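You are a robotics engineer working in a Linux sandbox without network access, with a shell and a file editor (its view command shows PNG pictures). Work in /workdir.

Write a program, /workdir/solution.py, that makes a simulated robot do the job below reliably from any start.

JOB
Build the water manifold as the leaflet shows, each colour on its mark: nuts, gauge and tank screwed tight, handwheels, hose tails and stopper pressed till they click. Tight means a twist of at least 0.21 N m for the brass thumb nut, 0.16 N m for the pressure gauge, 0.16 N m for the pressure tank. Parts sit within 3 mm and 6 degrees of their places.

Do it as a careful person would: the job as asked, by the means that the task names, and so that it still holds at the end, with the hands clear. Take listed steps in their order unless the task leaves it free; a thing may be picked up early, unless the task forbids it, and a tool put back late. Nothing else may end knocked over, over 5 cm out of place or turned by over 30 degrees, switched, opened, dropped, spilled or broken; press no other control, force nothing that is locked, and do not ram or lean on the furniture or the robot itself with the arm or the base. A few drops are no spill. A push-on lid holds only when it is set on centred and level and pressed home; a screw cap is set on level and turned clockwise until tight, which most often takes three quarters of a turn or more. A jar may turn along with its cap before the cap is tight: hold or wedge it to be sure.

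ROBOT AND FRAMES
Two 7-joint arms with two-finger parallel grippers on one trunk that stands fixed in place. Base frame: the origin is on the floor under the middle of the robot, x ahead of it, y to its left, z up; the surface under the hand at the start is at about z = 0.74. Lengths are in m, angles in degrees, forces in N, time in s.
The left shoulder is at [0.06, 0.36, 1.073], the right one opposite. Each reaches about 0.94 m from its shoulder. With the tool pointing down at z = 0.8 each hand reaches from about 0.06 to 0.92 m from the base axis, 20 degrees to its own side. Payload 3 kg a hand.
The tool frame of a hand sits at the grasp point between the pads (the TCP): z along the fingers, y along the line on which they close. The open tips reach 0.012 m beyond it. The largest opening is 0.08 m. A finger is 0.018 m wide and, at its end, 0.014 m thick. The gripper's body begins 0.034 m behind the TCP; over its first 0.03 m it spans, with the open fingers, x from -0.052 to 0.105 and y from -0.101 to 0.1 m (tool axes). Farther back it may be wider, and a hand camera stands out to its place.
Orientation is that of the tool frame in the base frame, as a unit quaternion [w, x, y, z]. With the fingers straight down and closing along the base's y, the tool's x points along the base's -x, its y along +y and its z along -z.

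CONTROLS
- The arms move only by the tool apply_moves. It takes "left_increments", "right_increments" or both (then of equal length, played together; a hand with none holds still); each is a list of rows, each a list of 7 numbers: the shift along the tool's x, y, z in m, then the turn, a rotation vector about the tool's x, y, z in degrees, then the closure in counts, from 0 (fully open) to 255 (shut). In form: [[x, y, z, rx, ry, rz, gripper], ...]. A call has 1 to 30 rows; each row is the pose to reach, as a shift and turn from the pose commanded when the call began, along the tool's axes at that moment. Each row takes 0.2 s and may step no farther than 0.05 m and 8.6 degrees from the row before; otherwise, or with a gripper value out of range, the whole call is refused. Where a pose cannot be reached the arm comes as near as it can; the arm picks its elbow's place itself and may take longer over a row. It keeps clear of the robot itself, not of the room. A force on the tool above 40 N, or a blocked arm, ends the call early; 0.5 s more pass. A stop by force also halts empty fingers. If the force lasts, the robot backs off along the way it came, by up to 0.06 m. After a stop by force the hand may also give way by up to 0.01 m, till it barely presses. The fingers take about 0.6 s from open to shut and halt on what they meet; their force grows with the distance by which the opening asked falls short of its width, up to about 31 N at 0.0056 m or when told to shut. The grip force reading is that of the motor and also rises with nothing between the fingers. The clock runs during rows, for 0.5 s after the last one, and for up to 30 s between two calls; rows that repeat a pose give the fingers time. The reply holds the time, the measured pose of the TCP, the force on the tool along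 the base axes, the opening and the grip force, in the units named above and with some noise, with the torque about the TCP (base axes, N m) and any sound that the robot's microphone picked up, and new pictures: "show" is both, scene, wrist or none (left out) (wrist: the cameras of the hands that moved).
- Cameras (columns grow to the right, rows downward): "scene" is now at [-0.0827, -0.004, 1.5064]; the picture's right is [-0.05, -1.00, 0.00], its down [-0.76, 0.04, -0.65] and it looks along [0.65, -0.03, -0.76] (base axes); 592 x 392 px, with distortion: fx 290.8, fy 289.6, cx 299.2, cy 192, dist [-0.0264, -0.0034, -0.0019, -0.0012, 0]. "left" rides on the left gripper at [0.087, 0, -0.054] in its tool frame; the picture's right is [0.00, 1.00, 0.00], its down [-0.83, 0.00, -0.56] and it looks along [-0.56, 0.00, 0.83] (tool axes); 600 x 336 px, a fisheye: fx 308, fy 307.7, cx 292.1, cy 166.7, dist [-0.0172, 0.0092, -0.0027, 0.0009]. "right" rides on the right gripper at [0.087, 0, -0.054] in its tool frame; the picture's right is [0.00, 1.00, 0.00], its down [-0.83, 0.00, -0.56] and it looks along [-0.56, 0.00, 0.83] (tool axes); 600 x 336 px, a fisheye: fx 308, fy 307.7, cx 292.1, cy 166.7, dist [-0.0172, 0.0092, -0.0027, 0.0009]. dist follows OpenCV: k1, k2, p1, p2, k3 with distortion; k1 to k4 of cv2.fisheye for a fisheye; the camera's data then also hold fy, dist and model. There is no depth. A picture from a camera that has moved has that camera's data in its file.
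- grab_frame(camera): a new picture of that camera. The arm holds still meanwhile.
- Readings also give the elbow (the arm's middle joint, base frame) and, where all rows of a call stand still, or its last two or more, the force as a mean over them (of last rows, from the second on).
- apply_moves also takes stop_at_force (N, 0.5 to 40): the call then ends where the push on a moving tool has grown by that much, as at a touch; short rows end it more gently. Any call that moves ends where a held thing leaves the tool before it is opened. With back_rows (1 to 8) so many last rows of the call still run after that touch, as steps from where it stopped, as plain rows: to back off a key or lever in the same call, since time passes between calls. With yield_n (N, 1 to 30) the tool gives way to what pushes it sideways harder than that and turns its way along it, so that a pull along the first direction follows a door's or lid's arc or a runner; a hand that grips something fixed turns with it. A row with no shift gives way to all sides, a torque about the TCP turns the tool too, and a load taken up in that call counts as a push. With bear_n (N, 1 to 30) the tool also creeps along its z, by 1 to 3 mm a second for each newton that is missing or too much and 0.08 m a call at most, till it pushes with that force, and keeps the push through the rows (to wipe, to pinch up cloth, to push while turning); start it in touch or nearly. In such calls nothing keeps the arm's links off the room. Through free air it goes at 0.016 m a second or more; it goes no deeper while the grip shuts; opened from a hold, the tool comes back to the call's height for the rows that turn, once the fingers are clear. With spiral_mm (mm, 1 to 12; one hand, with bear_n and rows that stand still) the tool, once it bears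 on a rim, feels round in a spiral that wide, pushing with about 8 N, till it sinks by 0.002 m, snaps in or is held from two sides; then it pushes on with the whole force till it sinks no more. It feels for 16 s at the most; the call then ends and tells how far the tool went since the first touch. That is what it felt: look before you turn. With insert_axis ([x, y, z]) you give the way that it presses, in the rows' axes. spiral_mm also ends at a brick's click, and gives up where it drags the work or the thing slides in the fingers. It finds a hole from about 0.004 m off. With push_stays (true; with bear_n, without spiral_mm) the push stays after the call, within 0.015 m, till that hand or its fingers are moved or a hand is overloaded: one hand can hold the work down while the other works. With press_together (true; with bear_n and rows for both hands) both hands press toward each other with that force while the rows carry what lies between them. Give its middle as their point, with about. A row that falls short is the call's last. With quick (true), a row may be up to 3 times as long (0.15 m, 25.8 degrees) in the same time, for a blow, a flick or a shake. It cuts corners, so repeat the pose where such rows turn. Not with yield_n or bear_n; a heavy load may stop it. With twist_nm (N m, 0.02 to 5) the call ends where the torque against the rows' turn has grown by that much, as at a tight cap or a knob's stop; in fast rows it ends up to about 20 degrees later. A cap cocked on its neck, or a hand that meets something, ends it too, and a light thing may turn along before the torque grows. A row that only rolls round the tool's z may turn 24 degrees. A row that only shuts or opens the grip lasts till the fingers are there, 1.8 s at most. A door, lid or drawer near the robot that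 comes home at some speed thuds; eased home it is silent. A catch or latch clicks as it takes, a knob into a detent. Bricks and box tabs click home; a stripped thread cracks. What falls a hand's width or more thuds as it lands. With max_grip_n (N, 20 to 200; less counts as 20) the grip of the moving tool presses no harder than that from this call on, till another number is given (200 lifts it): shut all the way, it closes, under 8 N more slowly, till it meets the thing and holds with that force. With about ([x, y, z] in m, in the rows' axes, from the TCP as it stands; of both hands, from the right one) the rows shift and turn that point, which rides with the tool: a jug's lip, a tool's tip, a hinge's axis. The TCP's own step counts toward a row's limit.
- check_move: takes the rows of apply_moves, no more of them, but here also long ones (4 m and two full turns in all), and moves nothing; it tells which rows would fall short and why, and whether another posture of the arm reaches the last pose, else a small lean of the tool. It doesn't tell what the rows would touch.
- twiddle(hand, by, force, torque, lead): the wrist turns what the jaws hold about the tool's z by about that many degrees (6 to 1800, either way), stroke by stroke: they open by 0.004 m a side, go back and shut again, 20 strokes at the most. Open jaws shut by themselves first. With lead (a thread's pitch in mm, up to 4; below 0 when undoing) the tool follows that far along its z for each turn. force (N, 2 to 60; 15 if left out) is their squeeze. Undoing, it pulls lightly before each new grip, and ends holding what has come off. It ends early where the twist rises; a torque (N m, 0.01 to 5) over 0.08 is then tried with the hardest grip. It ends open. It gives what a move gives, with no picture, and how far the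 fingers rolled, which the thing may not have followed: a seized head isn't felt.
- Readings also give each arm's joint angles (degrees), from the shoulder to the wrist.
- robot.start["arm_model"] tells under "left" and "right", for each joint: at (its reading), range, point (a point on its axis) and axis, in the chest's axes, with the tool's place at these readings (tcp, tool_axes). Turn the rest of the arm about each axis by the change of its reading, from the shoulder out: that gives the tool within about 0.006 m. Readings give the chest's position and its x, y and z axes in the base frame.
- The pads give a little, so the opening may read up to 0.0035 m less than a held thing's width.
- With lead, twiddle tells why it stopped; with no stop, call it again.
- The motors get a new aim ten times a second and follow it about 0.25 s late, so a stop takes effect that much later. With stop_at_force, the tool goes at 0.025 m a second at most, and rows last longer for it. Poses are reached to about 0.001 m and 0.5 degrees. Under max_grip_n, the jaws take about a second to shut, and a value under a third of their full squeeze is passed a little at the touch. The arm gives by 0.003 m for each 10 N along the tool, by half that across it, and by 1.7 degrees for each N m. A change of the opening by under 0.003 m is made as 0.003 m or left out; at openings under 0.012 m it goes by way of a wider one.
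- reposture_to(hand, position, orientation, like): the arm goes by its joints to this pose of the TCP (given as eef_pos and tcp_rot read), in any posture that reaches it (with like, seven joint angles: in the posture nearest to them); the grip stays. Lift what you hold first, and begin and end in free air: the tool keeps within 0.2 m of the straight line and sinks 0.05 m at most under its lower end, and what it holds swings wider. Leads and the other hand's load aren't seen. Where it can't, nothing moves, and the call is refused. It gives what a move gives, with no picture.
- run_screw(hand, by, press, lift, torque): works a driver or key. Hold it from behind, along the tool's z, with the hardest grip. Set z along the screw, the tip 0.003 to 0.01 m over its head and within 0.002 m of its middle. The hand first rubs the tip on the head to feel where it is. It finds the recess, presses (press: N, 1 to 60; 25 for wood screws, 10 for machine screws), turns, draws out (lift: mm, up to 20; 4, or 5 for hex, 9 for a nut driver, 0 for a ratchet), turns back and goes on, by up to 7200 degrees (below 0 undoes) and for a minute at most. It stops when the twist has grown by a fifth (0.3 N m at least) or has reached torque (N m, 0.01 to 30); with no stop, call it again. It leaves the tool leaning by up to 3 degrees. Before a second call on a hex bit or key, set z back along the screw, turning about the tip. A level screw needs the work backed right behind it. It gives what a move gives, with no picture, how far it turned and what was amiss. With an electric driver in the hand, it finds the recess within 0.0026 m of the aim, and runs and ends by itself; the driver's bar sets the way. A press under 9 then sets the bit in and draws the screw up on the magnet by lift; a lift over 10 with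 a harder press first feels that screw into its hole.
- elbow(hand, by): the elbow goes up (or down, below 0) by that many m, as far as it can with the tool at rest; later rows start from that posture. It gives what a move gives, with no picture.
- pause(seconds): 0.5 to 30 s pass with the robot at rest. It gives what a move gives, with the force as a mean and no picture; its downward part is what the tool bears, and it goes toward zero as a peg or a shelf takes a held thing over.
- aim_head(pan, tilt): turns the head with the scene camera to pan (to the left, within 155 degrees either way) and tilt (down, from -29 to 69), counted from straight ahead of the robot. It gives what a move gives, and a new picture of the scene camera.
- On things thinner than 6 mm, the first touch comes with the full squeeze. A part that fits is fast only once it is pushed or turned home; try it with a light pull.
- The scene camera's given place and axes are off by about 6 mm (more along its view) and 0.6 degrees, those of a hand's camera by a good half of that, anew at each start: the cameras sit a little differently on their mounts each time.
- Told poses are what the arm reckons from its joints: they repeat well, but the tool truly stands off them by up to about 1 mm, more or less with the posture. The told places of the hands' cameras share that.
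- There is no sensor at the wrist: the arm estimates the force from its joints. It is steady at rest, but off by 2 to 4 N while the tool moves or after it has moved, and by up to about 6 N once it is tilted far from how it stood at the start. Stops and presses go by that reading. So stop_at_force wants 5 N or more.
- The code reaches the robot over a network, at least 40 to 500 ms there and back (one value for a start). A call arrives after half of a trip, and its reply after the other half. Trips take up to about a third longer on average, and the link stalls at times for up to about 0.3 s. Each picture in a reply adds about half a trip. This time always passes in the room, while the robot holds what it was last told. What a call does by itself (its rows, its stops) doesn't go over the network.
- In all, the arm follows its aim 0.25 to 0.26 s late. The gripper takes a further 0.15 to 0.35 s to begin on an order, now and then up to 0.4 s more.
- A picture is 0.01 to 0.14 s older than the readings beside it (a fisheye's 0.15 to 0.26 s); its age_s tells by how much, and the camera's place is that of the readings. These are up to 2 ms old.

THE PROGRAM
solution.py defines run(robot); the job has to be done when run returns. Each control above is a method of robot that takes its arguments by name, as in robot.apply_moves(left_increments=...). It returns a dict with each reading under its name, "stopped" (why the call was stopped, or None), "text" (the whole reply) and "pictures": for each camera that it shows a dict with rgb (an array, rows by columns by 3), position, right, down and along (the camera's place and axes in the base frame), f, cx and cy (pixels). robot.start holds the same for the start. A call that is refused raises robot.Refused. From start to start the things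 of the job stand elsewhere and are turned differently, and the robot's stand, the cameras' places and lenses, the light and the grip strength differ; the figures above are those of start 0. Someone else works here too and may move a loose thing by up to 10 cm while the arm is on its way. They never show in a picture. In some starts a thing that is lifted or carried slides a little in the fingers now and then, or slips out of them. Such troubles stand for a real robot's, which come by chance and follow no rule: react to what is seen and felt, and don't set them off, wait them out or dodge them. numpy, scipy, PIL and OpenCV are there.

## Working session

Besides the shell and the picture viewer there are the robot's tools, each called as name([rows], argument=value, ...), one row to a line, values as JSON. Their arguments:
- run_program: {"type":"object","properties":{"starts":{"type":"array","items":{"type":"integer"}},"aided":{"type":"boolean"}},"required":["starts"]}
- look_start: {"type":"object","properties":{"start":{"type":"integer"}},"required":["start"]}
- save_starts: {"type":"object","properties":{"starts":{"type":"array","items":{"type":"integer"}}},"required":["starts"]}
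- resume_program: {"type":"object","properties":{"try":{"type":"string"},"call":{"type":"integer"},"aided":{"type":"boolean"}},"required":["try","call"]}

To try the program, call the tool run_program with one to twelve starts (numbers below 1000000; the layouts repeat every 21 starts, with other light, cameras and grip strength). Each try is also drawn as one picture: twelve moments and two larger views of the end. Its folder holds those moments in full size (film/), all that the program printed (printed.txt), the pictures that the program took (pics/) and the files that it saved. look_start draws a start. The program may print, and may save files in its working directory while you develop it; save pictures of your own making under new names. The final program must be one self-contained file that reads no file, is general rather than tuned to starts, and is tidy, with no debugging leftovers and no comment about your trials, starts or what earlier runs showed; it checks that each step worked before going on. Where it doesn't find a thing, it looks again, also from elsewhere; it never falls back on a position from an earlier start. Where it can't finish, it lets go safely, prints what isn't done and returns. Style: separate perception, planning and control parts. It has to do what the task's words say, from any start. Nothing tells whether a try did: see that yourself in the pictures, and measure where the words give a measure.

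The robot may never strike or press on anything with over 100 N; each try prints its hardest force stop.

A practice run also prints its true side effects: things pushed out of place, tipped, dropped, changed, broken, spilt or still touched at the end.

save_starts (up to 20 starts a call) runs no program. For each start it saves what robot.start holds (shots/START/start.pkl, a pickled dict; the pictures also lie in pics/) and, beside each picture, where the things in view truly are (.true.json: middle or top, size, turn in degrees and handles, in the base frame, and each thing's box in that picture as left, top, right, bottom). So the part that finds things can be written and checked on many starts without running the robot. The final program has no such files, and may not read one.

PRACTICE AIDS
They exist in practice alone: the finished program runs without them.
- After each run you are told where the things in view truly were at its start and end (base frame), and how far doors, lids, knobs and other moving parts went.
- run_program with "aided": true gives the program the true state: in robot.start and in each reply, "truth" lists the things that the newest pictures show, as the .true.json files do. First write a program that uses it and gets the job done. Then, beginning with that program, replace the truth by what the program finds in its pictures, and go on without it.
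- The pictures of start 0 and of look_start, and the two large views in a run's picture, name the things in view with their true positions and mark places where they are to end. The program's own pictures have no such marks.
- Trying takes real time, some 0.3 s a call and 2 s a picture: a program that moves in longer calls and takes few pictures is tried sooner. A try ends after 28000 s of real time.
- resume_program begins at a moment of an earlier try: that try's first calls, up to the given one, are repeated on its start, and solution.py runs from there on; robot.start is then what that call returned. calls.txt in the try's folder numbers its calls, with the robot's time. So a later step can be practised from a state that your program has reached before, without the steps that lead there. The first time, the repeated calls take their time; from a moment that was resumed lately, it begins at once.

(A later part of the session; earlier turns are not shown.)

```bash
cd /workdir; cat dev/src/30_views.py
```

```text
# ======================================================================================
# Perception: pictures, colours and the fitting of shapes
# ======================================================================================

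USUAL_WHITE = np.array([200.0, 190, 175])


def sample(image, pixels):
    """The image at (column, row) positions, given in an array of rows and columns; zero outside it."""
    return cv2.remap(image, pixels.astype(np.float32), None, cv2.INTER_LINEAR)


def fill(canvas, pixels, value):
    hull = cv2.convexHull(np.clip(pixels * 16, -1e6, 1e6).astype(np.int32))
    cv2.fillConvexPoly(canvas, hull, value, shift=4)


def chroma(rgb):
    """Redness and yellowness, which hardly change with light and shade."""
    return -np.diff(np.log(rgb + 4.0), axis=-1)


def haze(image):
    small = cv2.resize(image, None, fx=1 / 8, fy=1 / 8, interpolation=cv2.INTER_AREA)
    return cv2.resize(cv2.GaussianBlur(small, (0, 0), 3), image.shape[::-1])


def rimmed(patches, colour):
    """True on those of the patches that have the colour along a good part of their rim."""
    count, labels = cv2.connectedComponents(patches.astype(np.uint8))
    owners = cv2.dilate(labels.astype(np.float32), np.ones((5, 5))).astype(int) * ~patches
    shares = np.bincount(owners.flat, colour.flat, count) / (np.bincount(owners.flat, minlength=count) + 1)
    return patches & (shares > 0.13)[labels]


def colour_odds(rgb, white):
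    """For each colour, from -1 (surely not) to 1 (surely), given how the camera shows the block's top."""
    smooth = cv2.GaussianBlur(rgb, (0, 0), 0.6)
    redness, yellowness = np.moveaxis(chroma(smooth) - chroma(white), -1, 0).astype(np.float32)
    light = smooth[..., 0] / np.float32(white[0])
    red = expit((redness - 0.48 - 0.2 * np.maximum(yellowness - 0.2, 0)) / 0.04)
    blue = expit((-0.27 - yellowness - 0.5 * redness) / 0.04)
    brass = expit((yellowness - 0.7) / 0.05) * (1 - red)
    grey = expit((0.2 - yellowness - 0.5 * redness) / 0.03) * (1 - blue)
    brown = np.clip(1 - red - blue - brass - grey, 1e-4, 1)
    ground = haze(brown * light) / haze(brown)
    dark = expit((np.minimum(0.45, 0.8 * ground) - light) / 0.03)
    sooty = expit((0.5 - light / ground) / 0.04) * expit((0.36 - redness) / 0.03)
    black = np.maximum(grey * dark + brown * sooty, expit((0.36 - light / ground) / 0.03) * brass)
    black *= 1 - cv2.dilate(blue, np.ones((5, 5)))
    bright = expit((light / ground - 1.03) / 0.03)
    brass = np.maximum(brass, bright * expit((yellowness - 0.26 - 2.8 * redness) / 0.04) * expit((yellowness - 0.1) / 0.03))
    brass = np.maximum(brass, bright * cv2.morphologyEx(brass, cv2.MORPH_CLOSE, np.ones((9, 9))))
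    glare = (smooth[..., :2] > np.minimum(1.12 * white[:2], 245)).all(-1) & (brass < 0.5)
    brass = np.maximum(brass, rimmed(glare, brass))
    fringe = cv2.dilate(brass * (1 - black), np.ones((5, 5))) * cv2.dilate(np.maximum(grey * (1 - dark), blue), np.ones((5, 5)))
    brass = np.maximum(brass, fringe * brown)
    wood = expit((0.14 + 1.3 * redness - yellowness) / 0.025)
    chances = [red, blue, brass, black, grey * (1 - dark), grey, brown * wood, brown * (1 - wood), 1 - grey]
    return 2 * np.stack(chances, -1) - 1


class View:
    """A picture of a wrist camera, with the state of its arm."""

    def __init__(self, picture, side, joints, tool, gap):
        self.rgb, self.side, self.joints, self.told_tool, self.gap = picture["rgb"], side, joints, tool, gap
        self.focal, self.middle = np.array([picture["f"], picture["fy"]]), np.array([picture["cx"], picture["cy"]])
        self.distortion = np.r_[picture["dist"][::-1], 1]
        self.told = Pose(picture["position"], axes_from(picture["along"], picture["down"]))
        self.pose, self.tool, self.white = self.told, tool, USUAL_WHITE

    def calibrate(self, calibration):
        deflection = calibration.deflection(self.joints)
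        self.pose, self.tool = deflection @ self.told @ calibration.mount, deflection @ self.told_tool @ calibration.fingers
        if self.white is not calibration.white:
            self.white = calibration.white
            self.__dict__.pop("odds", None)
        return self

    def project(self, points):
        local = self.pose.local(points)
        off_axis = norm(local[..., :2])[..., None] + 1e-12
        angle = np.minimum(np.arctan2(off_axis, local[..., 2:]), 1.6)
        return self.middle + self.focal * angle * np.polyval(self.distortion, angle ** 2) * local[..., :2] / off_axis

    @cached_property
    def open(self):
        """1 where the picture shows the scene, 0 at its rim and on the fingers."""
        rows, columns = np.indices(self.rgb.shape[:2])
        mask = (np.hypot(columns - self.middle[0], rows - self.middle[1]) < 1.02 * self.focal[0]).astype(np.uint8)
        for corners in box_corners(hand_boxes(self.gap)[:FINGER_BOXES]):
            fill(mask, self.project(self.tool.apply(corners)), 0)
        return cv2.erode(mask, np.ones((7, 7), np.uint8), borderValue=0).astype(np.float32)

    @cached_property
    def odds(self):
        return colour_odds(self.shades, self.white) * self.open[..., None]

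    @cached_property
    def shades(self):
        return self.rgb.astype(np.float32)

    def shows(self, points):
        return sample(self.open, self.project(np.reshape(points, (1, -1, 3))))[0] > 0.5

    def steepness(self, point):
        return angle_between(self.pose.p - point, UP)


class Lens:
    """An ideal camera at `eye` that is aimed at `target`; its picture is in metres at the target."""

    def __init__(self, eye, target):
        self.eye, self.distance = eye, norm(target - eye)
        self.pose = Pose(eye, swing(UP, target - eye))

    def project(self, points):
        local = self.pose.local(points)
        return self.distance * local[..., :2] / np.maximum(local[..., 2:], 0.05 * self.distance)

    def back_to_front(self, body):
        eye = body.pose.local(self.eye)
        level = [abs(np.clip(eye[2], solid.bounds[0][2], solid.bounds[1][2]) - eye[2]) for solid in body.kind.solids]
        return [body.kind.solids[i] for i in np.argsort(level, kind="stable")[::-1]]

    def neighbours(self, bodies, radius):
        """The solids of other bodies near the target in the picture, each with its body and its picture."""
        for body in bodies:
            depth = self.pose.local(body.centre)[2]
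            if depth > 2 * body.kind.radius and norm(self.project(body.centre)) > radius + 2 * body.kind.radius * self.distance / depth:
                continue
            for solid in body.kind.solids:
                points = body.pose.apply(solid.corners if len(solid.corners) > 8 or depth > 2 * body.kind.radius else solid.skin)
                points = points[unit(points - self.eye) @ self.pose.z > 0.2]
                if len(points) > 2:
                    yield body, solid, self.project(points)

    def may_hide(self, body, solid, points):
        """Whether the solid lies nearer to the eye than each of the points."""
        eye, points = body.pose.local(self.eye), body.pose.local(points)
        nearest = np.clip(points, *solid.bounds)
        return ((points - nearest) * (eye - nearest)).sum(-1) < 0


def hull_of(flat):
    """Indices of the convex hull of flat points, and the outward normal of the edge after each."""
    ring = cv2.convexHull((flat / MM).astype(np.float32), returnPoints=False)[:, 0]
    edges = unit(flat[np.roll(ring, -1)] - flat[ring])
    return ring, edges[:, ::-1] * [1, -1]


def outside_by(flat, points):
    """How far each point lies outside the convex hull of the flat points (negative inside)."""
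    ring, normals = hull_of(flat)
    return (points @ normals.T - (flat[ring] * normals).sum(1)).max(1)


def outline(body, eye, others=(), spacing=1.5 * MM):
    """Points on the body's visible colour borders, their tangents, the colour within and the body's own colour beyond, or -1."""
    lens = Lens(eye, body.centre)
    spacing = max(spacing, body.kind.radius / 100)
    solids = lens.back_to_front(body)
    corners = [body.pose.apply(solid.corners) for solid in solids]
    flats = [lens.project(points) for points in corners]
    found = []
    for i, solid in enumerate(solids):
        ring, normals = hull_of(flats[i])
        start, step = corners[i][ring], corners[i][np.roll(ring, -1)] - corners[i][ring]
        lengths = norm(step) * norm(np.cross(unit(step), unit(start - eye))) + 1e-9
        along = np.arange(spacing / 2, lengths.sum(), spacing)
        edge = np.searchsorted(np.cumsum(lengths), along)
        points = start[edge] + step[edge] * (1 - (np.cumsum(lengths)[edge] - along) / lengths[edge])[:, None]
        flat, beyond = lens.project(points), np.full(len(points), -1)
        for behind, solid_behind in zip(flats[:i], solids):
            beyond[outside_by(behind, flat + 0.5 * MM * normals[edge]) < 0] = solid_behind.colour
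        keep = beyond != solid.colour
        for screen in flats[i + 1:]:
            keep &= outside_by(screen, flat) > 0.5 * MM
        found.append((points[keep], unit(step[edge])[keep], np.full(keep.sum(), solid.colour), beyond[keep]))
    columns = [np.concatenate(column) for column in zip(*found)]
    points, _, within, beyond = columns
    flat, keep = lens.project(points), np.ones(len(points), bool)
    for other, solid, screen in lens.neighbours(others, body.kind.radius):
        lost = lens.may_hide(other, solid, points) | (within == solid.colour) & (beyond < 0)   # behind it, or before its like
        if lost.any():
            keep &= ~lost | (outside_by(screen, flat) > 0.5 * MM)
    return [column[keep] for column in columns]


@dataclass
class Borders:
    """How far a view shows a border off each point of an outline (in pixels), and how sure that is.

    `slopes` tells how each point moves towards its border as the body shifts and turns about its centre.
    """
    slopes: np.ndarray
    offsets: np.ndarray
    weights: np.ndarray

    @staticmethod
    def joined(many):
        return Borders(*(np.concatenate(column) for column in zip(*((b.slopes, b.offsets, b.weights) for b in many))))

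    def step(self, scale, stiffness, moved):
        """The change that best meets the borders, against a spring that is already stretched by `moved`."""
        step, spring = np.zeros(len(moved)), stiffness.T @ stiffness
        for _ in range(5):
            trust = self.weights / (1 + ((self.offsets - self.slopes @ step) / scale) ** 2)
            step = np.linalg.solve(self.slopes.T @ (trust[:, None] * self.slopes) + spring,
                                   self.slopes.T @ (trust * self.offsets) - spring @ moved)
        return step

    def judge(self, body, step):
        tolerance = 0.75 + 0.4 * MM * norm(self.slopes[:, :3])
        misses = np.where(self.weights > 0.3, np.minimum(np.abs(self.offsets - self.slopes @ step) / tolerance, 1), 1)
        return Fit(body, len(misses), int((misses < 1).sum()), misses.mean() if len(misses) else 1.0)


class Scan:
    """Lines across an outline in a view; they reach so many pixels to each side, from within to without."""

    SPAN = 6   # half pixels on either side of a step that are compared

    def __init__(self, view, points, tangents, reach):
        pixels = view.project(points)
        normals = unit(view.project(points + 0.1 * MM * tangents) - pixels)[:, ::-1] * [1, -1]
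        steps = np.arange(-2 * reach - self.SPAN, 2 * reach + self.SPAN + 1) / 2
        self.lines, self.index = pixels[:, None] + steps[:, None] * normals[:, None], np.arange(self.SPAN, len(steps) - self.SPAN)
        self.steps, self.each = steps[self.index], np.arange(len(points))
        moves = [view.project(points + 0.1 * MM * direction) - pixels for direction in np.eye(3)]
        self.slopes = (np.stack(moves, 1) * normals[:, None]).sum(2) / (0.1 * MM)

    def fall(self, profiles, span=SPAN):
        """By how much the profiles along the lines fall at each step."""
        return sum(profiles[:, self.index - k] - profiles[:, self.index + k] for k in range(1, span + 1)) / span

    def peaks(self, merit):
        """The best step of each line, its offset in pixels, and whether the merit truly peaks there."""
        best = np.clip(merit.argmax(1), 1, len(self.index) - 2)
        before, peak, after = (merit[self.each, best + k] for k in (-1, 0, 1))
        offsets = self.steps[best] + 0.25 * np.clip((after - before) / np.maximum(2 * peak - before - after, 1e-6), -1, 1)
        return best, offsets, peak >= np.maximum(before, after)


def find_borders(view, body, reach, others=()):
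    """Looks up to `reach` pixels to each side of the outline: by colour, and over a short reach by sharpness."""
    points, tangents, within, beyond = outline(body, view.pose.p, others)
    if not len(points):
        return Borders(np.zeros((0, 6)), np.zeros(0), np.zeros(0))
    scan = Scan(view, points, tangents, reach)
    shades, odds = sample(view.shades, scan.lines), sample(view.odds, scan.lines)
    contrast = np.maximum(scan.fall(odds[scan.each, :, within]), -scan.fall(odds[scan.each, :, beyond]) * (beyond[:, None] >= 0)) / 2
    if body.kind is PLATE:   # it may lie over things of its own grey
        contrast = np.maximum(contrast, np.minimum(2 * np.abs(scan.fall(np.log(shades.mean(2) + 20))), 0.5))
    merit = contrast * (1 - 0.3 * (scan.steps / reach) ** 2) if reach > 2 else norm(scan.fall(shades, 2))
    best, offsets, peaked = scan.peaks(merit)
    weights = np.clip(2.5 * contrast[scan.each, best] - 0.25, 0, 1) * peaked
    shown = sample(view.open, scan.lines[:, [scan.SPAN - 2, scan.lines.shape[1] // 2, 1 - scan.SPAN]]).min(1) > 0.9
    return Borders(np.hstack([scan.slopes, np.cross(points - body.centre, scan.slopes)])[shown], offsets[shown], weights[shown])


@dataclass
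class Fit:
    body: Body
    shown: int         # the number of outline points that the pictures could show
    support: int       # the number of them that lie on a border there
    error: float       # how far the outline lies off the borders, from 0 to 1

    @property
    def agreement(self):
        return self.support / max(self.shown, 1)


SWELL = 0.4   # pixels by which glare and blur may widen a whole outline
FREE = (0.02, 0.02, 0.02, 30, 30, 30)
FLAT = (0.05, 0.05, 1e-5, 0.005, 0.005, 30)
RESTING = (0.02, 0.02, 0.1 * MM, 0.005, 0.005, 20)
AT_HEIGHT = (0.02, 0.02, 0.1 * MM, 5, 5, 20)
UNROLLED = (0.02, 0.02, 0.02, 0.005, 30, 30)
TOUCH_UP = (2 * MM, 2 * MM, 0.1 * MM, 0.2, 0.2, 2)
NUDGED = (3 * MM, 3 * MM, 0.5 * MM, 0.005, 0.005, 0.5)
IN_HAND = (0.7 * MM, 2 * MM, 0.7 * MM, 0.5, 1, 0.5)
SLID_IN_HAND = (2 * MM, 2 * MM, 4 * MM, 3, 5, 2)
STANDING = (2 * MM, 2 * MM, 0.2 * MM, 0.5, 3, 0.5)
SLIDING = (2 * MM, 2 * MM, 1e-5, 0.005, 0.005, 0.005)
IN_SLOT = (0.2 * MM, 0.2 * MM, 5 * MM, 0.1, 0.1, 0.1)


def springs(leeway):
    return 1 / np.r_[leeway[:3], np.radians(leeway[3:])]


def fit_pose(body, views, reaches=(6, 4, 3, 2, 2), leeway=FREE, axes=np.eye(3), others=()):
    """Moves the body until its outline meets the views; `leeway` limits shifts and turns along `axes`."""
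    stiffness = block_diag(springs(leeway)[:, None] * np.kron(np.eye(2), axes.T), 1 / SWELL)
    start, moved = body, np.zeros(6)
    for reach in reaches:
        borders = Borders.joined([find_borders(view, body, reach, others) for view in views])
        borders.slopes = np.column_stack([borders.slopes, np.ones(len(borders.slopes))])
        step = borders.step(0.4 * reach, stiffness, np.r_[moved, 0])
        moved += step[:6]
        body = Body(body.kind, start.pose.turned(spun(moved[3:]), start.centre).shifted(moved[:3]), tuple(views))
    return borders.judge(body, step)


class Chip:
    """An undistorted cut-out of a view round a point, without what other bodies hide or account for."""

    def __init__(self, view, centre, radius, others, cell=1.5 * MM, hiding=True):
        self.lens, self.cell, self.half = Lens(view.pose.p, centre), cell, int(radius / cell)
        span = np.arange(-self.half, self.half + 1) * cell
        self.points = self.lens.pose.apply(np.stack([*np.meshgrid(span, span), np.full((len(span),) * 2, self.lens.distance)], -1))
        self.odds = np.ascontiguousarray(np.moveaxis(sample(view.odds, view.project(self.points)), -1, 0))
        masks = np.zeros((len(self.odds) + 1, *self.odds.shape[1:]), np.uint8)
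        for body, solid, flat in self.lens.neighbours(others, 1.5 * radius):
            accounted = range(HOLE) if body.kind is LEAFLET else {solid.colour, BLACK, PALE, GREY}
            for channel in [-1] if hiding and self.lens.may_hide(body, solid, centre) else accounted:
                fill(masks[channel], self.half + flat / cell, 1)
        masks = np.array([cv2.dilate(mask, np.ones((3, 3), np.uint8)) for mask in masks]) > 0
        self.odds[masks[-1] | masks[:-1] & (self.odds > 0)] = 0

    def project(self, points):
        return self.half + self.lens.project(points) / self.cell

    def paint(self, body):
        """The body's colours in this picture, without their blurred borders."""
        canvas = np.full(self.odds.shape[1:], 255, np.uint8)
        for solid in self.lens.back_to_front(body):
            fill(canvas, self.project(body.pose.apply(solid.corners)), solid.colour)
        cross = cv2.getStructuringElement(cv2.MORPH_CROSS, (3, 3))
        canvas[cv2.morphologyEx(canvas, cv2.MORPH_GRADIENT, cross) > 0] = 255
        return canvas

    def evidence(self, body):
        """The colour odds summed over the body's picture, the area of it that shows and its whole area, in square mm."""
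        canvas = self.paint(body)
        rows, columns = np.nonzero(canvas != 255)
        odds = self.odds[canvas[rows, columns], rows, columns]
        return (self.cell / MM) ** 2 * np.array([odds.sum(), np.count_nonzero(odds), len(odds)])

    def evidence_when_shifted(self, body, shifts):
        """The same sum, with the body shifted in the picture by each of `shifts`."""
        canvas = self.paint(body)
        left, top, width, height = cv2.boundingRect((canvas != 255).astype(np.uint8))
        cut = canvas[top:top + height, left:left + width]
        response = sum(cv2.matchTemplate(self.odds[colour], (cut == colour).astype(np.float32), cv2.TM_CCORR)
                       for colour in body.kind.colours)
        return (self.cell / MM) ** 2 * sample(response, shifts + [left, top])

    def blobs(self):
        """The area, colour and middle of each patch in a part's colour."""
        for colour in (RED, BLUE, BRASS, BLACK, PALE):
            mask = cv2.morphologyEx((self.odds[colour] > 0.3).astype(np.uint8), cv2.MORPH_OPEN, np.ones((3, 3), np.uint8))
            _, labels, stats, _ = cv2.connectedComponentsWithStats(mask)
            for label, area in enumerate(stats[1:, 4] * (self.cell / MM) ** 2, 1):
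                yield area, colour, self.points[labels == label].mean(0)


class FloorPlan:
    """The colour odds on a level plane, from the views that look most steeply on each spot."""

    def __init__(self, views, height, middle, half_size, cell=3 * MM):
        self.cell = cell
        self.corner = np.r_[np.subtract(middle[:2], half_size), height]
        rows, columns = np.indices((2 * np.array(half_size)[::-1] / cell).astype(int))
        self.points = self.corner + np.stack([columns, rows, 0 * rows], -1) * cell
        total, weight = 0, 1e-9
        for view in views:
            pixels = view.project(self.points)
            steep = (unit(view.pose.p - self.points)[..., 2:] ** 10).astype(np.float32)
            total = total + steep * sample(view.odds, pixels)
            weight = weight + steep * sample(view.open, pixels)[..., None]
        self.odds = (total / weight).astype(np.float32)

    def match(self, patches, yaws):
        """Where a flat pattern of (colour, weight, corners) fits best: its pose, and its mean odds."""
        best = (-np.inf, None)
        for yaw in yaws:
            turned = [(corners @ turn(UP, yaw).T)[:, :2] / self.cell for _, _, corners in patches]
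            low, high = np.floor(np.vstack(turned).min(0)), np.ceil(np.vstack(turned).max(0))
            templates = {colour: np.zeros((high - low + 1).astype(int)[::-1], np.float32) for colour, _, _ in patches}
            for (colour, weight, _), flat in zip(patches, turned):
                fill(templates[colour], flat - low, weight)
            response = sum(cv2.matchTemplate(np.ascontiguousarray(self.odds[..., colour]), template, cv2.TM_CCORR)
                           for colour, template in templates.items())
            _, peak, _, place = cv2.minMaxLoc(response / sum(np.abs(t).sum() for t in templates.values()))
            if peak > best[0]:
                best = (peak, flat_pose(self.corner + np.r_[place - low, 0] * self.cell, yaw))
        return best[1], best[0]
```

```bash
cd /workdir; cat dev/src/40_scene.py
```

```text
# ======================================================================================
# Perception: the cameras' errors, the furniture and the parts
# ======================================================================================

BOARD_TOP = BENCH_HEIGHT + BOARD_HEIGHT
BLOCK_TOP = BOARD_TOP + BLOCK_HEIGHT


class Calibration:
    """How far one arm's camera, joints and fingers truly stand off their told places, and how it shows white."""

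    SPRINGS = np.r_[springs([4 * MM] * 3 + [0.5] * 3), 1 / np.radians([0.1] * 7)]

    def __init__(self, chain):
        self.chain, self.errors, self.fingers, self.white = chain, np.zeros(13), Pose(), USUAL_WHITE

    @property
    def mount(self):
        return Pose(self.errors[:3], spun(self.errors[3:6]))

    def deflection(self, joints):
        return self.chain.deflection(joints, self.errors[6:])

    def slopes(self, view, centre):
        """The camera's shift and turn about `centre` for each of the errors."""
        _, _, axes, points = self.chain.forward(view.joints[None])
        axes, points = np.vstack([view.pose.R.T, axes[0]]), np.vstack([[view.pose.p] * 3, points[0]])
        return np.vstack([np.hstack([view.pose.R.T, np.zeros((3, 3))]), np.hstack([np.cross(axes, centre - points), axes])]).T

    def learn_white(self, views, block):
        line = block.apply([[x * MM, 4 * MM, 0] for x in range(-140, 141, 10)])
        self.white = np.median(np.vstack([sample(v.shades, v.project(line[None]))[0][v.shows(line)] for v in views]), 0)

    def learn_fingers(self, views):
        """Fits the dark pads of the open hand to what stays the same in all its views."""
        view, light = views[0], np.sqrt(np.median([view.rgb for view in views], 0).mean(2)).astype(np.float32)
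        edges = PAD_EDGES + view.gap / 2 * LEFT
        edges = view.tool.apply(np.vstack([edges, edges[:, ::-1] * [1, -1, 1]]))
        points = np.linspace(edges[:, 0], edges[:, 1], 6)
        tangents, shift = np.tile(unit(edges[:, 1] - edges[:, 0]), (len(points), 1)), np.zeros(3)
        for reach in (9, 5, 3):
            scan = Scan(view, np.vstack(points) + shift, tangents, reach)
            _, offsets, peaked = scan.peaks(-scan.fall(sample(light, scan.lines), 2))
            shift += Borders(scan.slopes, offsets, peaked).step(0.2 * reach, np.eye(3) / (2 * MM), shift)
        self.fingers = self.fingers.shifted(shift @ view.tool.R * [1, 0, 1])   # along y the fingers have play
        say("fingers", view.side, self.fingers.p / MM)  #DBG


def calibrate(calibrations, views, block):
    """Fits the errors of both arms and the block's pose to the block's marks in the views."""
    start, moved = Body(MARKS, block), np.zeros(6 + 2 * 13)
    stiffness = np.diag(np.r_[springs((0.05, 0.05, 0.3 * MM, 0.01, 0.01, 30)), Calibration.SPRINGS, Calibration.SPRINGS])
    marks = start
    for reach in (10, 7, 4, 2, 2):
        many = []
        for view in views:
            borders = find_borders(view, marks, reach)
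            own = -borders.slopes @ calibrations[view.side].slopes(view, marks.centre)
            many.append(replace(borders, slopes=np.hstack([borders.slopes, *(own * (side == view.side) for side in SIDES)])))
        borders = Borders.joined(many)
        step = borders.step(0.4 * reach, stiffness, moved)
        moved += step
        marks = Body(MARKS, block.turned(spun(moved[3:6]), start.centre).shifted(moved[:3]))
        for side, errors in zip(SIDES, moved[6:].reshape(2, 13)):
            calibrations[side].errors = errors.copy()
            if reach == 7:
                calibrations[side].learn_white([view for view in views if view.side == side], marks.pose)
        for view in views:
            view.calibrate(calibrations[view.side])
    return borders.judge(marks, step)


def rectangle(x, y):
    return np.array(list(itertools.product(x, y, [0]))) * MM


def find_block(views):
    """The block's rough pose by the pattern of its marks, or None."""
    top = rectangle((-150, 150), (-55, 52))
    marks = [solid for solid in MARKS.solids if solid.colour in (RED, BLUE)]
    pattern = [(RED, -0.15, top), (BLUE, -0.15, top), (GREY, 0.15, top),
               *((solid.colour, 1, solid.corners) for solid in marks), *((GREY, 0, solid.corners) for solid in marks)]
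    plan = FloorPlan(views, BLOCK_TOP, (0.55, 0), (0.35, 0.5), cell=4 * MM)
    pose, _ = plan.match(pattern, range(0, 360, 6))
    pose, score = plan.match(pattern, heading(pose.x) + np.arange(-4, 5))
    say("block", round(score, 2))  #DBG
    return pose if score > 0.25 else None


def find_board(views, block):
    """The board's pose by its rim, or None."""
    pattern = [(BENCH, 1, rectangle((-445, 445), (-185, 190))), (BENCH, -1, rectangle((-420, 420), (-165, 165))),
               (BENCH, 0, rectangle((-395, 395), (-145, 140)))]
    pose, score = FloorPlan(views, BOARD_TOP, block.p, (0.4, 0.65), cell=4 * MM).match(pattern, np.arange(-120, -60, 2))
    say("board", round(score, 2))  #DBG
    return fit_pose(Body(BOARD, pose), views, (8, 5, 3), FLAT, others=[Body(BLOCK, block)]).body.pose if score > 0.15 else None


def find_leaflet(views, board):
    """The leaflet's pose by its lower edge, or None."""
    pattern = [(GREY, -1, rectangle((-240, 240), (-20, 20))), (GREY, 1, rectangle((-210, 210), (0, 20)))]
    plan = FloorPlan(views, BENCH_HEIGHT + 4 * MM, board.apply([0, 0.27, 0]), (0.15, 0.45), cell=4 * MM)
    pose, score = plan.match(pattern, np.arange(-115, -65, 2))
    sheet = Body(LEAFLET, pose @ Pose(R=turn(AHEAD, LEAFLET_SLOPE)))
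    say("leaflet", round(score, 2))  #DBG
    return fit_pose(sheet, views, (10, 6, 3), FLAT).body.pose if score > 0.3 else None


class Scene:
    """What is known of the workplace: the furniture, the loose parts and the slots that are filled or were tried."""

    ZONE = ((-0.56, 0.56), (-0.23, 0.42))

    def __init__(self, block, board, leaflet, filled, tried=(), hands=()):
        self.block, self.board, self.leaflet = block, board, leaflet
        self.filled, self.tried, self.loose, self.hands = filled, tried, [], hands

    def installed(self, slot):
        return Body(slot.kind.installed, slot.pose(self.block, slot.kind.seated))

    def bodies(self, *without):
        """Everything that stands on the bench, without the given loose parts and slots."""
        back_sheet = self.leaflet.turned(turn(UP, 180), self.leaflet.apply(2 * LEAFLET.middle))
        return [Body(BLOCK, self.block), Body(HOLDERS, self.board), Body(LEAFLET, self.leaflet), Body(LEAFLET, back_sheet),
                *(self.installed(slot) for slot in self.filled if slot not in without),
                *(body for body in self.loose if body not in without)]

    def floor(self, points):
        """The height of bench, board or block under each point."""
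        def over(pose, solid):
            local = pose.local(points)[..., :2]
            return ((local > solid.bounds[0][:2]) & (local < solid.bounds[1][:2])).all(-1)
        return np.select([over(self.block, BLOCK.solids[1]), over(self.board, BOARD.solids[0])], [BLOCK_TOP, BOARD_TOP], BENCH_HEIGHT)

    def in_zone(self, point):
        return all(low < value < high for value, (low, high) in zip(self.board.local(point), self.ZONE))

    def missing(self):
        """The kinds of which not every piece is accounted for."""
        known = [thing.kind for thing in self.loose + self.filled + [hand.load for hand in self.hands if hand.load]]
        return [kind for kind in [PLATE, *ROUND_PARTS] if known.count(kind) < kind.count]


def resting(kind, axes, spot, floor):
    """A body with these axes that has its middle over `spot` and its lowest point at height `floor`."""
    lowest = ((kind.skin - kind.middle) @ axes[2]).min()
    return Body(kind, Pose(np.r_[spot[:2], floor - lowest] - axes @ kind.middle, axes))


def best_views(views, point, count):
    """The views that show the point from nearest and most steeply."""
    rim = point + circle(0.025, 0, 6)
    merits = [view.shows(rim).mean() ** 2 * unit(view.pose.p - point)[2] / norm(view.pose.p - point) for view in views]
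    return [views[i] for i in np.argsort(merits)[::-1][:count] if merits[i] > 0.35 * max(merits)]


def blobs_in(views, scene, known):
    """The patches of colour that no known body accounts for, the largest first."""
    found = []
    for view in views:
        nadir = np.r_[view.pose.p[:2], BOARD_TOP + 15 * MM]
        chip = Chip(view, nadir, 1.3 * norm(view.pose.p - nadir), known, cell=2.5 * MM, hiding=False)
        found += [(area * unit(view.pose.p - point)[2] ** 2, colour, point) for area, colour, point in chip.blobs()
                  if 90 < area < 8000 and scene.in_zone(point)]
    return sorted(found, key=lambda blob: -blob[0])


def weigh(body, chips):
    """The evidence for the body in square mm, and its share of what could show of the body."""
    evidence, shown, whole = sum(chip.evidence(body) for chip in chips)
    return evidence, evidence / max(shown, 0.3 * whole, 1)


def floor_gap(body, scene):
    return np.percentile(body.skin[:, 2] - scene.floor(body.skin), 1)


def plausibility(body, scene):
    """Less than 1 for a body that floats, sinks into the floor, stands on its head or leans."""
    gap = floor_gap(body, scene)
    leans = min(abs(body.tilt - tilt) for tilt in body.kind.rests) > (0.5 if body.kind.length < 0.02 or body.tilt < 30 else 15)
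    borne = np.interp(abs(gap) / MM, (1, 4, 13, 18), (1, 0.7, 0.7, 0.4))
    return borne * (0.75 if body.tilt > 110 else 1) * (0.8 if leans else 1)


def guesses_at(kinds, centre, floor, chips):
    """The few ways in which parts of these kinds would best explain the colours round a spot."""
    span = np.arange(-27, 28, 1.5)
    shifts = np.array(list(itertools.product(span, span, (0, -9, 8)))) * MM
    moves = [(chip.project(centre + shifts) - chip.half)[None] for chip in chips]
    scored = []
    for kind in kinds:
        for tilt in kind.rests + kind.leans:
            for yaw in range(0, 360, 360 if tilt % 180 == 0 else 15 if kind.length > 0.02 else 45):
                body = resting(kind, turn(UP, yaw) @ turn(LEFT, tilt), centre, floor)
                sums = sum(chip.evidence_when_shifted(body, move)[0] for chip, move in zip(chips, moves))
                scored.append((sums.max() * (1 if tilt in kind.rests else 0.85), Body(kind, body.pose.shifted(shifts[sums.argmax()]))))
    scored.sort(key=lambda guess: -guess[0])
    guesses = []
    for score, body in scored:
        alike = [other for other in guesses if other.kind is body.kind]
        distinct = all(angle_between(body.pose.z, other.pose.z) > 35 for other in alike)
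        if score > (0.6 if alike else 0.5) * scored[0][0] > 0 and (body.tilt < 1 or not alike or distinct and len(guesses) < 4):
            guesses.append(body)
    return guesses


def identify(kinds, spot, views, scene, known):
    """The part of these kinds that best explains the views round a spot, or None."""
    centre = np.r_[spot[:2], scene.floor(spot) + 18 * MM]
    views = best_views(views, centre, 4)
    if not views:
        return None
    chips = [Chip(view, centre, 0.035 + max(kind.radius for kind in kinds), known) for view in views]
    fits = []
    for guess in guesses_at(kinds, centre, scene.floor(spot), chips):
        fits.append(fit_pose(guess, views, others=known))
        free = fits[-1].body
        if (gap := floor_gap(free, scene)) < -MM:
            fits[-1] = fit_pose(Body(free.kind, free.pose.shifted(-gap * UP)), views, (4, 3, 2, 2), AT_HEIGHT, others=known)
        if round(guess.tilt) in guess.kind.rests:
            flat = resting(guess.kind, turn(UP, heading(free.pose.z)) @ turn(LEFT, guess.tilt), free.centre, scene.floor(free.centre))
            fits.append(fit_pose(flat, views, (4, 3, 2, 2), RESTING, others=known))
    results = [(weigh(fit.body, chips), fit) for fit in fits]
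    results = [(evidence * (1 - fit.error) * plausibility(fit.body, scene), share, fit) for (evidence, share), fit in results]
    if not results:
        return None
    best, share, fit = max(results, key=lambda result: result[0])
    rivals = [score for score, _, other in results if other.body.kind is not fit.body.kind]
    fit.body.doubtful = max(rivals, default=0) > 0.75 * best or plausibility(fit.body, scene) < 0.6 or fit.body.tilt > 120
    fit.body.note = (share, fit.agreement, fit.error, [(r[2].body.kind.name, round(r[2].body.tilt), round(heading(r[2].body.pose.z)), round(r[0])) for r in results])  #DBG
    return fit.body if share > 0.37 and fit.agreement > 0.35 else None


def find_plate(scene, views):
    """The keeper plate, where the views show it lying loose, or None."""
    pattern = [(GREY, -0.5, rectangle((-165, 165), (-28, 28))), (GREY, 1, rectangle((-149, 149), (-16, 16)))]
    plan = FloorPlan(views, BOARD_TOP + 13 * MM, scene.board.p, (0.4, 0.6), cell=4 * MM)
    pose, score = plan.match(pattern, range(0, 180, 3))
    fit = fit_pose(Body(PLATE, pose.shifted(-5 * MM * UP)), views, leeway=UNROLLED, axes=pose.R, others=scene.bodies())
    say("plate", round(score, 2), round(fit.agreement, 2), fit.body.pose.p, fit.body.tilt)  #DBG
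    return fit.body if score > 0.4 and fit.agreement > 0.4 else None


def find_parts(scene, views):
    """Adds to the scene the missing parts that the views show; one may also have stayed in the slot that is next."""
    slot = next((slot for slot in SLOTS if slot not in scene.filled), None)
    if slot and slot.kind in scene.missing() and slot in scene.tried:
        share, proud = see_slot(slot, best_views(views, scene.installed(slot).centre, 2) or views, scene)
        if share > 0.6 and proud > -2.5 * MM:
            scene.filled.append(slot)
    if PLATE in scene.missing() and (plate := find_plate(scene, views)):
        scene.loose.append(plate)
    failed = []
    for _ in range(3):
        before = len(scene.loose)
        for _, colour, spot in blobs_in(views, scene, scene.bodies()) if scene.missing() else ():
            kinds = [kind for kind in scene.missing() if colour in kind.colours]
            explained = any(norm(body.skin[:, :2] - spot[:2]).min() < 0.02 for body in scene.loose[before:])
            if kinds and not explained and not any(colour == c and norm(spot - p) < 0.012 for c, p in failed):
                body = identify(kinds, spot, views, scene, scene.bodies())
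                if body and norm((body.centre - spot)[:2]) > 0.015:
                    body = identify(kinds, body.centre, views, scene, scene.bodies())
                if body:
                    scene.loose.append(body)
                else:
                    failed.append((colour, spot))
        if len(scene.loose) == before:
            break


def share_in(view, body, others):
    """How well the view bears the body out, from -1 to 1; about 0 where it does not show the body's place."""
    if view.pose.local(body.centre)[2] < 0.03 or not view.shows(body.skin[::20]).any():
        return 0.0
    return weigh(body, [Chip(view, body.centre, 1.3 * body.kind.radius, others)])[1]


def forget_moved(scene, views):
    """Takes the loose parts out of the scene that the views no longer show in their places; returns them."""
    moved = []
    for body in scene.loose:
        clear = [view for view in views if view.steepness(body.centre) < 55 and view.shows(body.skin[::20]).mean() > 0.6]
        if clear and max(share_in(view, body, scene.bodies(body)) for view in clear) < -0.1:
            moved.append(body)
    scene.loose = [body for body in scene.loose if body not in moved]
    return moved


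def confirm(body, view, scene):
    """The loose part as a close view shows it, or None if it is not there."""
    others = scene.bodies(body)
    if body.kind is not PLATE:
        body = identify([body.kind], body.centre, [view, *body.views[:3]], scene, others)
    if body is None:
        return None
    fit = fit_pose(body, [view], (4, 3, 2, 2), TOUCH_UP, others=others)
    share = share_in(view, fit.body, others)
    say("confirm", body.kind.name, "ag %.2f share %.2f" % (fit.agreement, share), "shift", (fit.body.centre - body.centre) / MM)  #DBG
    return replace(fit.body, views=body.views) if min(fit.agreement, share) > 0.25 and fit.agreement + share > 0.95 else None


def see_load(load, views, scene):
    """Where the views show a held part to be in the hand; the first view is the holder's own."""
    tool, body, others = views[0].tool, Body(load.kind, views[0].tool @ load.pose), scene.bodies()
    firm = fit_pose(body, views, (8, 5, 3, 2, 2), IN_HAND, tool.R, others)
    slid = fit_pose(body, views, (18, 12, 8, 6, 4, 3, 2, 2), SLID_IN_HAND, tool.R, others)
    if min(firm.agreement, slid.agreement) < 0.35 and max(firm.agreement, slid.agreement) < 0.6:
        starts = [Body(body.kind, body.pose.turned(turn(tool.y, angle), tool.p).shifted(-sag * UP))
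                  for angle, sag in itertools.product((-24, -12, 0, 12, 24), (0, 8 * MM))]
        likeliest = max(starts, key=lambda start: sum(share_in(view, start, []) for view in views))
        other = fit_pose(likeliest, views, (12, 8, 6, 4, 3, 2, 2), SLID_IN_HAND, tool.R, others)
        slid = min(slid, other, key=lambda fit: fit.error)
    if slid.error < firm.error - 0.17 and slid.agreement < 0.7:
        slid = min(slid, fit_pose(slid.body, views, (12, 8, 6, 4, 3, 2, 2), SLID_IN_HAND, tool.R, others), key=lambda fit: fit.error)
    fit = slid if slid.error < firm.error - 0.17 and slid.support > 12 else firm
    say("load", load.kind.name, "firm %.2f slid %.2f ag %.2f n %d" % (firm.error, slid.error, fit.agreement, fit.support), "was", load.pose.p / MM, load.pose.z, "is", tool.local(fit.body.pose.p) / MM, fit.body.pose.z @ tool.R)  #DBG
    return replace(load, pose=tool.inverse() @ fit.body.pose) if fit.agreement > 0.35 else load


def see_foot(load, view, scene):
    """Where a held part that stands on the block is in the hand, going by its threaded foot if that shows."""
    body, others = Body(load.kind, view.tool @ load.pose), scene.bodies()
    fit = fit_pose(body, [view], (8, 5, 3, 2, 2), STANDING, view.tool.R, others)
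    pose = fit.body.pose if fit.agreement > 0.35 else body.pose
    above = Body(replace(load.kind, solids=load.kind.solids[1:]), pose)
    foot = fit_pose(Body(FOOT, pose), [view], (6, 4, 3, 2, 2), SLIDING, others=[above, *others])
    say("foot: body ag %.2f" % fit.agreement, view.tool.local(pose.p) / MM, pose.z @ view.tool.R, "was", load.pose.p / MM, "foot %d of %d" % (foot.support, foot.shown), view.tool.local(foot.body.pose.p) / MM)  #DBG
    return replace(load, pose=view.tool.inverse() @ (foot.body.pose if foot.support > max(4, foot.shown / 2) else pose))


def fit_marks(scene, block, views, leeway, held=()):
    """The block's marks fitted to the views, leaving out what the parts hide of them."""
    marks = Body(MARKS, block.shifted((BLOCK_TOP - block.p[2]) * UP))
    others = [*held, *(Body(slot.kind.installed, slot.pose(marks.pose, slot.kind.seated)) for slot in scene.filled)]
    fit = fit_pose(marks, views, (8, 5, 3, 2, 2), leeway, others=others)
    if fit.agreement < 0.75:
        fit = min(fit, fit_pose(marks, views, (24, 16, 10, 6, 4, 2, 2), leeway, others=others), key=lambda fit: fit.error)
    return fit


def follow_block(scene, views, held=()):
    """Brings the block's pose up to date; false if the views show that its marks are not about where they were."""
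    fit = fit_marks(scene, scene.block, views, NUDGED, held)
    say("block ag %.2f n %d" % (fit.agreement, fit.support), (fit.body.pose.p - scene.block.p) / MM, round(wrap(heading(fit.body.pose.x) - heading(scene.block.x)), 2))  #DBG
    if found := fit.support > 3 + fit.shown / 2:
        scene.block = fit.body.pose
    return found or fit.shown < 20


def see_slot(slot, views, scene):
    """How well the views bear out that the slot holds its part, from -1 to 1, and how far above its seat that is."""
    seated, others = scene.installed(slot), [scene.installed(other) for other in scene.filled if (other.x, other.y) != (slot.x, slot.y)]
    starts = [Body(seated.kind, seated.pose.shifted(proud * UP)) for proud in np.arange(0, slot.kind.lodged - slot.kind.seated, 6 * MM)]
    start = max(starts, key=lambda start: sum(share_in(view, start, others) for view in views))
    fit = fit_pose(start, views, (10, 6, 4, 2, 2), IN_SLOT, others=others)
    share = np.mean([share_in(view, fit.body, others) for view in views])
    say("slot", str(slot), "ag %.2f n %d share %.2f" % (fit.agreement, fit.support, share), (fit.body.pose.p - seated.pose.p) / MM)  #DBG
    return share, fit.body.pose.p[2] - seated.pose.p[2]
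```

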